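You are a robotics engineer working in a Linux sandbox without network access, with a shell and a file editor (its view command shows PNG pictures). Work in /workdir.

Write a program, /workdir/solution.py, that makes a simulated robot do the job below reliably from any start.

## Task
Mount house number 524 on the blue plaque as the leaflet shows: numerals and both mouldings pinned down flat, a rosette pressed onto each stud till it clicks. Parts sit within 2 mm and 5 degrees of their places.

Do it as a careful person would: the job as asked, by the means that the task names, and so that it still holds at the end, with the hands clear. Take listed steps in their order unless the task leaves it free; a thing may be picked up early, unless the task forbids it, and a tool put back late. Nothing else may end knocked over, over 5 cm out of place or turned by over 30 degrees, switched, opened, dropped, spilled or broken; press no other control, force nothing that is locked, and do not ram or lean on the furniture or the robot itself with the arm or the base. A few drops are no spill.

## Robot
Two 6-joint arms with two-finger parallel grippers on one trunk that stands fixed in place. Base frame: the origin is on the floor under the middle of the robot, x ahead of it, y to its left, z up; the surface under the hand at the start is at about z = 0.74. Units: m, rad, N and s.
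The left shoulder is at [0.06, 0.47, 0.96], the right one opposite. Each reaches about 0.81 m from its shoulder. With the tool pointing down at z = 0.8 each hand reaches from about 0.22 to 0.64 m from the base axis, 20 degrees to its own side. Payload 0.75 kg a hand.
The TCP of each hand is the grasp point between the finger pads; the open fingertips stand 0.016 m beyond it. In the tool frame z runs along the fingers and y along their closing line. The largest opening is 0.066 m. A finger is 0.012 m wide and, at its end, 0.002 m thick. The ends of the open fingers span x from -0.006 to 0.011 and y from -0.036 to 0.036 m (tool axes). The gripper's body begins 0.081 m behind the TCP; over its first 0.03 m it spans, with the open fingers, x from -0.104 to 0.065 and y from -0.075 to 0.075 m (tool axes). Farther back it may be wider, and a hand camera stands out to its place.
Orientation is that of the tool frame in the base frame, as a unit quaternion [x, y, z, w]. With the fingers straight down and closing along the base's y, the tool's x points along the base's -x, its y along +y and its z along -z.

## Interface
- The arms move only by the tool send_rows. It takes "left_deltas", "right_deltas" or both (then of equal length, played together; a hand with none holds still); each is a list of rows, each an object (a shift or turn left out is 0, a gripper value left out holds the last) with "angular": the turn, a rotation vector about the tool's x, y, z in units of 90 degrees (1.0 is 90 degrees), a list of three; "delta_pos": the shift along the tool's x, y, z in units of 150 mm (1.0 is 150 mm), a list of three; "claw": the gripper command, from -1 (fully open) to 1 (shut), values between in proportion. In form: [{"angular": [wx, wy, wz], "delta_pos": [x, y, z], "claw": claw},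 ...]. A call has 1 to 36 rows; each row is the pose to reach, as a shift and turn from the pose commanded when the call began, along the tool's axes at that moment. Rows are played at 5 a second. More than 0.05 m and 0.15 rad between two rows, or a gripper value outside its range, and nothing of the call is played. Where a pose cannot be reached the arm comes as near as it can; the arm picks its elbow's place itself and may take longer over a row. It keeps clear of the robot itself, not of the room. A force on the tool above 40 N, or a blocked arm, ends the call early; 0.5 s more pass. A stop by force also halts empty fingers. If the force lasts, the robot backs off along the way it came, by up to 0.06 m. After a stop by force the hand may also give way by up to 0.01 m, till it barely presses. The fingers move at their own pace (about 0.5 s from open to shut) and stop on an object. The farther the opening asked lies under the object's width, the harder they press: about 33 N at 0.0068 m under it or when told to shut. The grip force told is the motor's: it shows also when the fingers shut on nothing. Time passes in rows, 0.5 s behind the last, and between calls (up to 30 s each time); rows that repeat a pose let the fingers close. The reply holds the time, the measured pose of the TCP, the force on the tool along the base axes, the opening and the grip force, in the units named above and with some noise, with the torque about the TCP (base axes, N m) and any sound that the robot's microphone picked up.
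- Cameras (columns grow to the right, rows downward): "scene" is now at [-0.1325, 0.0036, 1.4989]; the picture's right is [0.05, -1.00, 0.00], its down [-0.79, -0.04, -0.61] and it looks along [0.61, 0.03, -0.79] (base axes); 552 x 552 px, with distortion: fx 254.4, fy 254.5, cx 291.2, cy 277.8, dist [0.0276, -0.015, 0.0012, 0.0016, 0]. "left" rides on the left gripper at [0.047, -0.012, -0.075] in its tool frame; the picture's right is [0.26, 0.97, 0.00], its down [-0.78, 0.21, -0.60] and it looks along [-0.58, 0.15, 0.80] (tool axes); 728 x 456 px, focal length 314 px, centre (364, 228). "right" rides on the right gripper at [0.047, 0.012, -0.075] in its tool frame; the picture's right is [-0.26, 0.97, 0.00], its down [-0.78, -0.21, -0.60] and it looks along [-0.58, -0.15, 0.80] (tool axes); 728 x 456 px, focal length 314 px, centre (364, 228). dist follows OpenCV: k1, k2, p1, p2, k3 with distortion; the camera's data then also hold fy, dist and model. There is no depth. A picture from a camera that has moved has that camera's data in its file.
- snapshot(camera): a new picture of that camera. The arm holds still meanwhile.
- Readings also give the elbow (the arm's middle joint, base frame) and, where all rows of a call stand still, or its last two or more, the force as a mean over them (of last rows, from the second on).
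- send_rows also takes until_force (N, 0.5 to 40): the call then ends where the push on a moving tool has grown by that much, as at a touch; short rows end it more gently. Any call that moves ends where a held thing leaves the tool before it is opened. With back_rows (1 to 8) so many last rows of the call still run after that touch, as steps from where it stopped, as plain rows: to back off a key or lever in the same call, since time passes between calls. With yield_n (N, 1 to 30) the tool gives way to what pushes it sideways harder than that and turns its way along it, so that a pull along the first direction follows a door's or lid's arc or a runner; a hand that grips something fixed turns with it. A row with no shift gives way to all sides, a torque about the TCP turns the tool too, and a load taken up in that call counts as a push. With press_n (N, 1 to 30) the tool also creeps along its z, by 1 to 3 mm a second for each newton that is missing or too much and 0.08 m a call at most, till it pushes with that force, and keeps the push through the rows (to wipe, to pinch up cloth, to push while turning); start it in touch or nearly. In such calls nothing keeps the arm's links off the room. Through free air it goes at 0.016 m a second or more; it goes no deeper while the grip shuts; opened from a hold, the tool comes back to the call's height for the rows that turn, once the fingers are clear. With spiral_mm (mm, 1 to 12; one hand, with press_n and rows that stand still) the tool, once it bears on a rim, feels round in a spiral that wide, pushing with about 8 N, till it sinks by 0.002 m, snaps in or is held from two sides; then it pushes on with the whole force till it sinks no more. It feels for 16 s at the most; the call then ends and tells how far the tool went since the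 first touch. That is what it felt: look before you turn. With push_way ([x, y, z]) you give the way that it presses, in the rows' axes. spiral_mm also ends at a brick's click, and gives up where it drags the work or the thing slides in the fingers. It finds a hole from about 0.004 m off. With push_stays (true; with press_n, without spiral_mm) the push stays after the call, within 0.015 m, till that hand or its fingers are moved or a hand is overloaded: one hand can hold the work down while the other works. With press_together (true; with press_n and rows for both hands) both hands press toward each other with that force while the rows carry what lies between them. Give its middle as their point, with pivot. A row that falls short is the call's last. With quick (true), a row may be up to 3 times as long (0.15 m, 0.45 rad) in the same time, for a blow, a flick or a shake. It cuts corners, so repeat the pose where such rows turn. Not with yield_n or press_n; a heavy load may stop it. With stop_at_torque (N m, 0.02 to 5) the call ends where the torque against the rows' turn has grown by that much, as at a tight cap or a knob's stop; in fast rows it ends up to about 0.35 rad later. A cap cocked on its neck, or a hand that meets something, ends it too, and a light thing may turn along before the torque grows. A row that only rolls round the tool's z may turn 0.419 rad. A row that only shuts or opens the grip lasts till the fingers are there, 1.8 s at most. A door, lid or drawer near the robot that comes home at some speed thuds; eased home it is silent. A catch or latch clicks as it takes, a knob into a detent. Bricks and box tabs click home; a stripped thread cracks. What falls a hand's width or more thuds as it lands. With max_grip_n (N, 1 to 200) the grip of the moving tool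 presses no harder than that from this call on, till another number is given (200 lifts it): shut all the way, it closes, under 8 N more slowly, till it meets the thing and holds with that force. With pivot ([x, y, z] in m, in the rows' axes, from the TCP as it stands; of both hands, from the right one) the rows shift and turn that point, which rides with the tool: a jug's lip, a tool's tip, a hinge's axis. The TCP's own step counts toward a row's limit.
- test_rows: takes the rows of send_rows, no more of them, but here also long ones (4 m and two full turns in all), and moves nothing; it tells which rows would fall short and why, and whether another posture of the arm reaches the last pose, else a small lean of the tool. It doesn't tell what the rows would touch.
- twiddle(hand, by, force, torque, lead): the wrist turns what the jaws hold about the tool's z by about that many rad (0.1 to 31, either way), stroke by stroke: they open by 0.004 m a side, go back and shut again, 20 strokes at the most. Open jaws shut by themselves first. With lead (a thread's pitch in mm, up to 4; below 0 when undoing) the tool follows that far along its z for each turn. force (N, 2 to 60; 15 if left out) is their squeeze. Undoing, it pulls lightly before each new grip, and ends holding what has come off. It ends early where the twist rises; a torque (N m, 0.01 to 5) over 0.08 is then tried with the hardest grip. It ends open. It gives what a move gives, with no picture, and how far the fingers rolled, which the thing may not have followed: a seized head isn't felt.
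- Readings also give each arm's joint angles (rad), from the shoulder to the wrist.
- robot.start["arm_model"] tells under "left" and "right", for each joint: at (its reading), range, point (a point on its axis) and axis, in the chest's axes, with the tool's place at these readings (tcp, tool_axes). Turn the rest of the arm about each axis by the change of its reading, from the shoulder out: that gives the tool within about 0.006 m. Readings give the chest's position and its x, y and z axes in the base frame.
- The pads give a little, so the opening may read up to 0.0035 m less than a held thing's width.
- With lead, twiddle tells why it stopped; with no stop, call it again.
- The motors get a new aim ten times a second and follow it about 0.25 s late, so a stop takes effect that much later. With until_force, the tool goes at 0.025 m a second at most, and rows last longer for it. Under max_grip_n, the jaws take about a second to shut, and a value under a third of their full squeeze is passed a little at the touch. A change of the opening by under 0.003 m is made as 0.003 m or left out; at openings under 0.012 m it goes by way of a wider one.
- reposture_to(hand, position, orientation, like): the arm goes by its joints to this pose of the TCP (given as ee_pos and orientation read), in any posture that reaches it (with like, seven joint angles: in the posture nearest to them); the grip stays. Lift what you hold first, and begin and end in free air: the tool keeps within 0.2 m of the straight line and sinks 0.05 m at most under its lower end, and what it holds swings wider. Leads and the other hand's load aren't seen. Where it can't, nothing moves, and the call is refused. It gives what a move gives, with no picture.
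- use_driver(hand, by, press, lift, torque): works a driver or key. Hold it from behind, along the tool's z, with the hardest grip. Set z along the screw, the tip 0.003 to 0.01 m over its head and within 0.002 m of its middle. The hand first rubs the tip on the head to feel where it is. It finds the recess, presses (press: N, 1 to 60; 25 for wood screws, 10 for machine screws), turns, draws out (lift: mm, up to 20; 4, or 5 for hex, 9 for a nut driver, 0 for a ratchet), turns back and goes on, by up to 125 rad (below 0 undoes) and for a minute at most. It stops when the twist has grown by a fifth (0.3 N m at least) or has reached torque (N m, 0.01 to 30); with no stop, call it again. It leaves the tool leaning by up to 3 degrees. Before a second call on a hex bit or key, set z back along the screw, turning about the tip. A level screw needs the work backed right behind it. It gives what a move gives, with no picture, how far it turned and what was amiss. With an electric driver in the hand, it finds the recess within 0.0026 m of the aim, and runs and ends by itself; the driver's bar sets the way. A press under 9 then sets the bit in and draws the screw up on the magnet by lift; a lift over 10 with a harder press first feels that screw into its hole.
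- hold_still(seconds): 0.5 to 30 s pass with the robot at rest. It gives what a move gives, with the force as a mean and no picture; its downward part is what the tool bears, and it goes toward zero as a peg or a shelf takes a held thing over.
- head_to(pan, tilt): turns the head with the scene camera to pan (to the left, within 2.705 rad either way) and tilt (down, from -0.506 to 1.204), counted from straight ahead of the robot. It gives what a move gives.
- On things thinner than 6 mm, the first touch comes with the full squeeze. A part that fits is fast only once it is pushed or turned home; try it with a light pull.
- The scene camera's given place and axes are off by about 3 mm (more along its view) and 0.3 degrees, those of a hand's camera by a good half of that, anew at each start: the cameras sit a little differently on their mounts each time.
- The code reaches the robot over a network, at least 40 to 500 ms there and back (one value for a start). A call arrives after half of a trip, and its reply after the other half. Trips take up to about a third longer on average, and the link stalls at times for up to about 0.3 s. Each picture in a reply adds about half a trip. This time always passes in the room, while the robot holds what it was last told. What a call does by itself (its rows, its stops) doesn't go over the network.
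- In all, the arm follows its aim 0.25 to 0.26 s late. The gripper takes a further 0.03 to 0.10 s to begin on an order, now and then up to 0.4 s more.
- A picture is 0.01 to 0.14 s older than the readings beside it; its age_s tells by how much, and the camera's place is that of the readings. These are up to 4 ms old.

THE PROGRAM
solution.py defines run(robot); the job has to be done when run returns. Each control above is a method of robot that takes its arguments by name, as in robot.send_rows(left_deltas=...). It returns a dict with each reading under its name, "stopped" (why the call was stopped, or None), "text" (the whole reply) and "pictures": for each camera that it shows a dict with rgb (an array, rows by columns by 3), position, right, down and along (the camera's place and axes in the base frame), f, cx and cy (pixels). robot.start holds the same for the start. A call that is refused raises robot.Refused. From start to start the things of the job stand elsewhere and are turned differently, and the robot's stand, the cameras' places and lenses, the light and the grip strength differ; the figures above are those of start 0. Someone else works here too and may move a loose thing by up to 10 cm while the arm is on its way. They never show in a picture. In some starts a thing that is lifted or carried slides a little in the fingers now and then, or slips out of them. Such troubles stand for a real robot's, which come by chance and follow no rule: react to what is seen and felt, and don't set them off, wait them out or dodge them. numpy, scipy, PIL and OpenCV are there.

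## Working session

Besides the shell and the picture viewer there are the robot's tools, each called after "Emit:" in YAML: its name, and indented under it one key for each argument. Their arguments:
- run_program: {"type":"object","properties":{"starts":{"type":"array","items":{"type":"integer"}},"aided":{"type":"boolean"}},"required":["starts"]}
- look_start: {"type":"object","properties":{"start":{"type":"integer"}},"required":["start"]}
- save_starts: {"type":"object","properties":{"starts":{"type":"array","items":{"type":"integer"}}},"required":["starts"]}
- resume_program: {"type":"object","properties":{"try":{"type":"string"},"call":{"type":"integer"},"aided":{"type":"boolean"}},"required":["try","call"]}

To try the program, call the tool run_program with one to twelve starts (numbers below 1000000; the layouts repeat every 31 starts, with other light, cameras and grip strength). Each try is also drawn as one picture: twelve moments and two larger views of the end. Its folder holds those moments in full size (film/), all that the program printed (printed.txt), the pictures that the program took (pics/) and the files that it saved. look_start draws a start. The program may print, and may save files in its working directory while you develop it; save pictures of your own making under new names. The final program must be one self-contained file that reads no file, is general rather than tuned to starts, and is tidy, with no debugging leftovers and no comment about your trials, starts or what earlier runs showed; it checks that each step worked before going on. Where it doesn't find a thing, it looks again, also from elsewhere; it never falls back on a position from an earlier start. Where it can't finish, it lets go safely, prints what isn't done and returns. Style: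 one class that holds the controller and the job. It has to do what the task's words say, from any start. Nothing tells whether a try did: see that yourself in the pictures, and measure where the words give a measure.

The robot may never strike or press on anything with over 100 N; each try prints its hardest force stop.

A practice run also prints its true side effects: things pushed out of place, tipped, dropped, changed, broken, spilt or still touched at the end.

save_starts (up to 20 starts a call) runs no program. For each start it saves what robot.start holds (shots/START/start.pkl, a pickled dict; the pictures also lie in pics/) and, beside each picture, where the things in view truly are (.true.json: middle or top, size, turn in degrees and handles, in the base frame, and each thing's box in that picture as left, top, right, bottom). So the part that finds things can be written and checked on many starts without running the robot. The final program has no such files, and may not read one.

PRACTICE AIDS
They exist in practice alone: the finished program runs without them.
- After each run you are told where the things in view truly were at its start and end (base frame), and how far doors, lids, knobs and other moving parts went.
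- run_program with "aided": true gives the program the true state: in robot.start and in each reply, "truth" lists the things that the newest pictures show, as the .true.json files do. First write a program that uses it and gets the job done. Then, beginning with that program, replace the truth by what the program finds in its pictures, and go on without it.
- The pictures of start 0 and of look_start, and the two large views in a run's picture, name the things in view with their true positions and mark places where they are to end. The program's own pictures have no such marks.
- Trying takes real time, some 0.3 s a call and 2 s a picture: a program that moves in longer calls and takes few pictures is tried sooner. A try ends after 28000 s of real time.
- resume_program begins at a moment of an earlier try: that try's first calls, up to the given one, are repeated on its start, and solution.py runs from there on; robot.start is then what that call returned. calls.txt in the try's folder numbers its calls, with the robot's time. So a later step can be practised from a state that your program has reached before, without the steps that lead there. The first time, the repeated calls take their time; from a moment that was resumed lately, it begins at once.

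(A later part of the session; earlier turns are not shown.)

Emit:
run_program:
  starts: [25,29,1,7,12]
  aided: true

```text
start 25: the program ran to its end; ended at 1225 s after 690 calls; force stops 0; side effects: none; picture: runs/036_start25/film.png
truly, at the start (base frame, m): blue house plaque middle [0.46, 0.041, 0.752], turned 150.0 degrees; numeral five middle [0.597, 0.272, 0.755], turned -87.0 degrees; numeral two middle [0.485, 0.302, 0.755], turned -87.0 degrees; numeral four middle [0.588, 0.428, 0.755], turned -87.0 degrees; gold moulding middle [0.562, -0.311, 0.755], turned -4.0 degrees; gold moulding middle [0.558, -0.366, 0.755], turned -4.0 degrees; gold rosette middle [0.466, -0.434, 0.75], turned 86.0 degrees; gold rosette middle [0.524, -0.439, 0.75], turned 86.0 degrees; gold rosette middle [0.582, -0.443, 0.75], turned 86.0 degrees; gold rosette middle [0.64, -0.447, 0.75], turned 86.0 degrees; trim tray middle [0.557, -0.381, 0.747], turned -94.0 degrees; orange t-shirt middle [0.497, -0.64, 0.775], its own corners (two of the hem, then the upper outer ends) [[0.416, -0.635, 0.742], [0.492, -0.617, 0.741], [0.513, -0.738, 0.741], [0.436, -0.567, 0.743]], the middle of its top edge [0.589, -0.693, 0.742], 17% lying open; numeral three middle [0.481, 0.385, 0.755], turned -87.0 degrees; numeral tray middle [0.538, 0.347, 0.747], turned -87.0 degrees
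truly, at the end (base frame, m): blue house plaque middle [0.357, -0.03, 0.752], turned 118.0 degrees; numeral five middle [0.4, -0.087, 0.76], turned 118.0 degrees; numeral two middle [0.368, -0.025, 0.76], turned 118.0 degrees; numeral four middle [0.335, 0.037, 0.76], turned 118.0 degrees; gold moulding middle [0.412, -0.001, 0.76], turned -62.0 degrees; gold moulding middle [0.322, -0.049, 0.76], turned -62.0 degrees; gold rosette middle [0.392, -0.17, 0.765], turned 123.0 degrees; gold rosette middle [0.261, 0.077, 0.765], turned -145.0 degrees; gold rosette middle [0.474, -0.127, 0.765], turned 7.0 degrees; gold rosette middle [0.342, 0.12, 0.765], turned 123.0 degrees; orange t-shirt middle [0.497, -0.64, 0.775], its own corners (two of the hem, then the upper outer ends) [[0.416, -0.635, 0.742], [0.492, -0.617, 0.741], [0.513, -0.738, 0.741], [0.436, -0.567, 0.743]], the middle of its top edge [0.589, -0.693, 0.742], 17% lying open; numeral three middle [0.481, 0.385, 0.755], turned -87.0 degrees; trim tray middle [0.558, -0.382, 0.747], turned -94.0 degrees; numeral tray middle [0.538, 0.347, 0.747], turned -87.0 degrees; numeral seven middle [0.593, 0.35, 0.755], turned -87.0 degrees
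numeral 5: TEST DROP 0/22; trying again
numeral 2: TEST DROP 7/22; trying again
numeral 4: TEST DROP 16/22; trying again
lower moulding: TEST DROP 8/14; trying again
upper moulding: TEST DROP 2/10; trying again
lower right rosette: TEST DROP 0/22; trying again
lower left rosette: TEST DROP 11/14; trying again
upper right rosette: TEST DROP 1/24; trying again
upper left rosette: TEST DROP 0/11; trying again
House number 524 is mounted.

start 29: the program ran to its end; ended at 2859 s after 1304 calls; force stops 0; side effects: none; picture: runs/036_start29/film.png
truly, at the start (base frame, m): blue house plaque middle [0.467, -0.07, 0.752], turned -32.0 degrees; numeral five middle [0.538, 0.203, 0.755], turned -114.0 degrees; numeral two middle [0.452, 0.281, 0.755], turned -114.0 degrees; numeral four middle [0.601, 0.346, 0.755], turned -114.0 degrees; gold moulding middle [0.597, -0.366, 0.755], turned -6.0 degrees; gold moulding middle [0.591, -0.42, 0.755], turned -6.0 degrees; gold rosette middle [0.497, -0.486, 0.75], turned 84.0 degrees; gold rosette middle [0.555, -0.492, 0.75], turned 84.0 degrees; gold rosette middle [0.613, -0.498, 0.75], turned 84.0 degrees; gold rosette middle [0.67, -0.504, 0.75], turned 84.0 degrees; numeral tray middle [0.519, 0.297, 0.747], turned -114.0 degrees; numeral seven middle [0.569, 0.275, 0.755], turned -114.0 degrees; trim tray middle [0.59, -0.435, 0.747], turned -96.0 degrees; numeral three middle [0.486, 0.357, 0.755], turned -114.0 degrees
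truly, at the end (base frame, m): blue house plaque middle [0.316, 0.083, 0.752], turned -68.0 degrees; numeral five middle [0.279, 0.143, 0.76], turned -68.0 degrees; numeral two middle [0.305, 0.078, 0.76], turned -68.0 degrees; numeral four middle [0.332, 0.014, 0.76], turned -68.0 degrees; gold moulding middle [0.353, 0.098, 0.76], turned -68.0 degrees; gold moulding middle [0.258, 0.059, 0.76], turned 112.0 degrees; gold rosette middle [0.295, 0.226, 0.765], turned -154.0 degrees; gold rosette middle [0.401, -0.034, 0.765], turned 114.0 degrees; gold rosette middle [0.21, 0.191, 0.765], turned 175.0 degrees; gold rosette middle [0.365, 0.066, 0.776], turned 121.0 degrees; orange t-shirt middle [0.5, -0.696, 0.769], its own corners (two of the hem, then the upper outer ends) [[0.416, -0.685, 0.742], [0.492, -0.667, 0.741], [0.513, -0.788, 0.741], [0.436, -0.617, 0.743]], the middle of its top edge [0.589, -0.743, 0.742], 18% lying open; numeral three middle [0.486, 0.357, 0.755], turned -114.0 degrees; trim tray middle [0.594, -0.434, 0.747], turned -96.0 degrees; numeral tray middle [0.519, 0.297, 0.747], turned -114.0 degrees; numeral seven middle [0.569, 0.275, 0.755], turned -114.0 degrees
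numeral 5: TEST DROP 8/14; trying again
numeral 2: TEST DROP 0/14; trying again
numeral 4: TEST DROP 0/14; trying again
upper moulding: TEST DROP 0/22; trying again
upper moulding: not seated; trying again
upper moulding: the part did not find its place; trying again
upper moulding: the part did not find its place; trying again
upper moulding: the stud was missed; trying again
upper moulding: stopped in row 1 (left hand): the held thing left the tool; the commanded pose is now the measured one; trying again
upper moulding: the part is no longer where it was; trying again
upper moulding: the part is no longer where it was; trying again
upper moulding: the grip missed the part; trying again
lower moulding: TEST DROP 0/22; trying again
upper left rosette: TEST DROP 20/27; trying again
lower left rosette: TEST DROP 6/25; trying again
upper right rosette: TEST DROP 0/13; trying again
lower right rosette: the part is no longer where it was; trying again
lower right rosette: the part is not to be found; trying again
lower right rosette: the part is no longer where it was; trying again
lower right rosette: the part is not to be found; trying again
lower right rosette: the part is no longer where it was; trying again
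lower right rosette: the part is not to be found; trying again
lower right rosette: the part is not to be found; trying again
lower right rosette: the part is not to be found; trying again
lower right rosette: the part is not to be found; trying again
lower right rosette: the part is not to be found; trying again
lower right rosette: the part is not to be found; trying again
lower right rosette: the part is not to be found; trying again
Not done: lower right rosette

start 1: the program ran to its end; ended at 1539 s after 751 calls; force stops 0; side effects: none; picture: runs/036_start1/film.png
truly, at the start (base frame, m): blue house plaque middle [0.485, -0.022, 0.752], turned 167.0 degrees; numeral five middle [0.608, 0.274, 0.755], turned -94.0 degrees; numeral two middle [0.501, 0.318, 0.755], turned -94.0 degrees; numeral four middle [0.62, 0.43, 0.755], turned -94.0 degrees; gold moulding middle [0.55, -0.302, 0.755], turned 2.0 degrees; gold moulding middle [0.552, -0.357, 0.755], turned 2.0 degrees; gold rosette middle [0.468, -0.435, 0.75], turned 92.0 degrees; gold rosette middle [0.526, -0.433, 0.75], turned 92.0 degrees; gold rosette middle [0.584, -0.431, 0.75], turned 92.0 degrees; gold rosette middle [0.642, -0.428, 0.75], turned 92.0 degrees; trim tray middle [0.553, -0.372, 0.747], turned -88.0 degrees; orange t-shirt middle [0.497, -0.64, 0.775], its own corners (two of the hem, then the upper outer ends) [[0.416, -0.635, 0.742], [0.492, -0.617, 0.741], [0.513, -0.738, 0.741], [0.436, -0.567, 0.743]], the middle of its top edge [0.589, -0.693, 0.742], 17% lying open
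truly, at the end (base frame, m): blue house plaque middle [0.364, -0.047, 0.752], turned 123.0 degrees; numeral five middle [0.413, -0.099, 0.76], turned 123.0 degrees; numeral two middle [0.374, -0.04, 0.76], turned 123.0 degrees; numeral four middle [0.336, 0.018, 0.76], turned 124.0 degrees; gold moulding middle [0.332, -0.068, 0.76], turned -57.0 degrees; gold moulding middle [0.417, -0.012, 0.76], turned -57.0 degrees; gold rosette middle [0.259, 0.051, 0.765], turned 165.0 degrees; gold rosette middle [0.49, -0.132, 0.765], turned 135.0 degrees; gold rosette middle [0.413, -0.182, 0.765], turned 132.0 degrees; gold rosette middle [0.336, 0.102, 0.765], turned -44.0 degrees; orange t-shirt middle [0.497, -0.64, 0.775], its own corners (two of the hem, then the upper outer ends) [[0.416, -0.635, 0.742], [0.492, -0.617, 0.741], [0.513, -0.738, 0.741], [0.436, -0.567, 0.743]], the middle of its top edge [0.589, -0.693, 0.742], 17% lying open; numeral three middle [0.507, 0.403, 0.755], turned -95.0 degrees; trim tray middle [0.553, -0.372, 0.747], turned -88.0 degrees; numeral tray middle [0.559, 0.356, 0.747], turned -95.0 degrees; numeral seven middle [0.614, 0.352, 0.755], turned -95.0 degrees
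numeral 5: TEST DROP 0/19; trying again
numeral 2: TEST DROP 3/19; trying again
numeral 4: TEST DROP 0/19; trying again
lower moulding: TEST DROP 8/13; trying again
lower moulding: not seated; trying again
lower moulding: stopped in row 5 (right hand): the held thing left the tool; the commanded pose is now the measured one; trying again
lower moulding: the part is no longer where it was; trying again
lower moulding: stopped in row 26 (left hand): the held thing left the tool; the commanded pose is now the measured one; trying again
upper moulding: TEST DROP 0/13; trying again
lower right rosette: TEST DROP 12/25; trying again
upper right rosette: TEST DROP 0/22; trying again
lower left rosette: TEST DROP 0/13; trying again
upper left rosette: TEST DROP 0/13; trying again
House number 524 is mounted.

start 7: the program ran to its end; ended at 726 s after 451 calls; force stops 0; side effects: none; picture: runs/036_start7/film.png
truly, at the start (base frame, m): blue house plaque middle [0.468, 0.045, 0.752], turned -156.0 degrees; numeral five middle [0.578, 0.324, 0.755], turned -106.0 degrees; numeral two middle [0.482, 0.389, 0.755], turned -106.0 degrees; numeral four middle [0.622, 0.473, 0.755], turned -106.0 degrees; gold moulding middle [0.517, -0.234, 0.755], turned 9.0 degrees; gold moulding middle [0.526, -0.289, 0.755], turned 9.0 degrees; gold rosette middle [0.452, -0.377, 0.75], turned 99.0 degrees; gold rosette middle [0.509, -0.367, 0.75], turned 99.0 degrees; gold rosette middle [0.567, -0.358, 0.75], turned 99.0 degrees; gold rosette middle [0.624, -0.349, 0.75], turned 99.0 degrees; trim tray middle [0.528, -0.303, 0.747], turned -81.0 degrees; orange t-shirt middle [0.497, -0.59, 0.775], its own corners (two of the hem, then the upper outer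 ends) [[0.416, -0.585, 0.742], [0.492, -0.567, 0.741], [0.513, -0.688, 0.741], [0.436, -0.517, 0.743]], the middle of its top edge [0.589, -0.643, 0.742], 17% lying open
truly, at the end (base frame, m): blue house plaque middle [0.404, -0.096, 0.752], turned -145.0 degrees; numeral five middle [0.454, -0.046, 0.76], turned -145.0 degrees; numeral two middle [0.397, -0.086, 0.76], turned -145.0 degrees; numeral four middle [0.34, -0.126, 0.76], turned -145.0 degrees; gold moulding middle [0.368, -0.045, 0.76], turned 35.0 degrees; gold moulding middle [0.426, -0.128, 0.76], turned 35.0 degrees; gold rosette middle [0.308, -0.204, 0.765], turned 164.0 degrees; gold rosette middle [0.256, -0.128, 0.765], turned 92.0 degrees; gold rosette middle [0.538, -0.044, 0.765], turned 113.0 degrees; gold rosette middle [0.486, 0.032, 0.765], turned 83.0 degrees; orange t-shirt middle [0.497, -0.59, 0.775], its own corners (two of the hem, then the upper outer ends) [[0.416, -0.585, 0.742], [0.492, -0.567, 0.741], [0.513, -0.688, 0.741], [0.436, -0.517, 0.743]], the middle of its top edge [0.589, -0.643, 0.742], 17% lying open; numeral three middle [0.506, 0.47, 0.755], turned -106.0 degrees; numeral tray middle [0.547, 0.414, 0.747], turned -106.0 degrees; numeral seven middle [0.6, 0.399, 0.755], turned -106.0 degrees; trim tray middle [0.528, -0.303, 0.747], turned -81.0 degrees
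numeral 5: TEST DROP 0/10; trying again
numeral 2: TEST DROP 9/14; trying again
numeral 4: TEST DROP 20/20; trying again
lower moulding: TEST DROP 0/10; trying again
upper moulding: TEST DROP 0/8; trying again
lower left rosette: TEST DROP 0/18; trying again
upper left rosette: TEST DROP 0/14; trying again
lower right rosette: TEST DROP 12/14; trying again
upper right rosette: TEST DROP 4/49; trying again
House number 524 is mounted.

start 12: the program ran to its end; ended at 1516 s after 540 calls; force stops 0; side effects: none; picture: runs/036_start12/film.png
truly, at the start (base frame, m): blue house plaque middle [0.517, -0.022, 0.752], turned -88.0 degrees; numeral five middle [0.535, 0.256, 0.755], turned -114.0 degrees; numeral two middle [0.449, 0.333, 0.755], turned -114.0 degrees; numeral four middle [0.598, 0.398, 0.755], turned -114.0 degrees; gold moulding middle [0.591, -0.325, 0.755], turned -12.0 degrees; gold moulding middle [0.58, -0.379, 0.755], turned -12.0 degrees; gold rosette middle [0.48, -0.434, 0.75], turned 78.0 degrees; gold rosette middle [0.537, -0.446, 0.75], turned 78.0 degrees; gold rosette middle [0.593, -0.458, 0.75], turned 78.0 degrees; gold rosette middle [0.65, -0.47, 0.75], turned 78.0 degrees; trim tray middle [0.577, -0.393, 0.747], turned -102.0 degrees; orange t-shirt middle [0.497, -0.64, 0.775], its own corners (two of the hem, then the upper outer ends) [[0.416, -0.635, 0.742], [0.492, -0.617, 0.741], [0.513, -0.738, 0.741], [0.436, -0.567, 0.743]], the middle of its top edge [0.589, -0.693, 0.742], 17% lying open; numeral tray middle [0.516, 0.349, 0.747], turned -114.0 degrees; numeral seven middle [0.566, 0.327, 0.755], turned -114.0 degrees
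truly, at the end (base frame, m): blue house plaque middle [0.387, 0.03, 0.752], turned -122.0 degrees; numeral five middle [0.414, 0.096, 0.76], turned -122.0 degrees; numeral two middle [0.377, 0.036, 0.76], turned -122.0 degrees; numeral four middle [0.397, 0.084, 0.774], turned -113.0 degrees; gold moulding middle [0.591, -0.325, 0.755], turned -12.0 degrees; gold moulding middle [0.58, -0.379, 0.755], turned -12.0 degrees; gold rosette middle [0.537, -0.446, 0.75], turned 78.0 degrees; gold rosette middle [0.593, -0.458, 0.75], turned 78.0 degrees; gold rosette middle [0.65, -0.47, 0.75], turned 78.0 degrees; orange t-shirt middle [0.497, -0.64, 0.775], its own corners (two of the hem, then the upper outer ends) [[0.416, -0.635, 0.742], [0.492, -0.617, 0.741], [0.513, -0.738, 0.741], [0.436, -0.567, 0.743]], the middle of its top edge [0.589, -0.693, 0.742], 17% lying open; numeral three middle [0.483, 0.41, 0.755], turned -114.0 degrees; numeral tray middle [0.516, 0.349, 0.747], turned -114.0 degrees; trim tray middle [0.577, -0.393, 0.747], turned -102.0 degrees; numeral seven middle [0.566, 0.327, 0.755], turned -114.0 degrees
numeral 5: TEST DROP 5/8; trying again
numeral 2: TEST DROP 10/13; trying again
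numeral 2: the part is no longer where it was; trying again
numeral 4: TEST DROP 15/20; trying again
numeral 4: the part is not to be found; trying again
numeral 4: the part is not to be found; trying again
numeral 4: the part is no longer where it was; trying again
numeral 4: the part is not to be found; trying again
numeral 4: the part is not to be found; trying again
numeral 4: the part is no longer where it was; trying again
numeral 4: the part is no longer where it was; trying again
numeral 4: the part is not to be found; trying again
numeral 4: the part is no longer where it was; trying again
numeral 4: the part is not to be found; trying again
numeral 4: the part is not to be found; trying again
Not done: numeral 4, upper moulding, lower moulding, upper left rosette, upper right rosette, lower left rosette, lower right rosette
```

```bash
cd /workdir; ls; cat mk.sh; wc -l src/*.py; cp -r src src_036; cat tmp/k.sh; cat tmp/ed.py
```

```text
base_explore.py
build.sh
common.py
core.py
core_old.py
dev.py
expA.py
expB.py
expC.py
expD.py
expE.py
expF.py
expG.py
expH.py
expI.py
expJ.py
expK.py
expL.py
main.py
mk.sh
pics
runs
shapes0.py
shots
solution.py
src
src_029
src_033
start0
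tmp
#!/bin/bash
# mk.sh [final | extra files]
cd /workdir; cat src/a_head.py src/b_arm.py src/c_see.py src/d_job.py > main.py
if [ "$1" = final ]; then cp main.py solution.py; else cat main.py src/z_dev.py "$@" > solution.py; fi
python3 -c "import ast;ast.parse(open('solution.py').read())"; python3 -m pyflakes main.py 2>/dev/null
   279 src/a_head.py
   308 src/b_arm.py
   424 src/c_see.py
   751 src/d_job.py
    89 src/z_dev.py
  1851 total
#!/bin/bash
grep "=====\|>>\|TRUTH\|grip \|handover\|hand_over\|gap [0-9.]* F\|!!\|put down\|drag" /workdir/runs/$1/notes.txt | cut -c1-${2:-130} | grep -v ": mounted"
def sub(f,a,b,n=1):
    f='/workdir/src/'+{'a':'a_head','b':'b_arm','c':'c_see','d':'d_job','z':'z_dev'}[f]+'.py'
    s=open(f).read(); assert s.count(a)>=1,(f,a); assert n==0 or s.count(a)==n,(f,a,s.count(a)); open(f,'w').write(s.replace(a,b))
def func(f,name,new):
    """replace a method (or add new text in its place)"""
    import re
    f='/workdir/src/'+{'a':'a_head','b':'b_arm','c':'c_see','d':'d_job','z':'z_dev'}[f]+'.py'
    s=open(f).read(); m=re.search(r'(    @staticmethod\n)?    def '+name+r'\(.*?(?=\n    (def |@|# ---)|\n\ndef |\Z)',s,re.S); assert m,name
    open(f,'w').write(s[:m.start()]+(new.strip('\n')+'\n' if new.strip() else '')+s[m.end()+(0 if new.strip() else 1):])
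```

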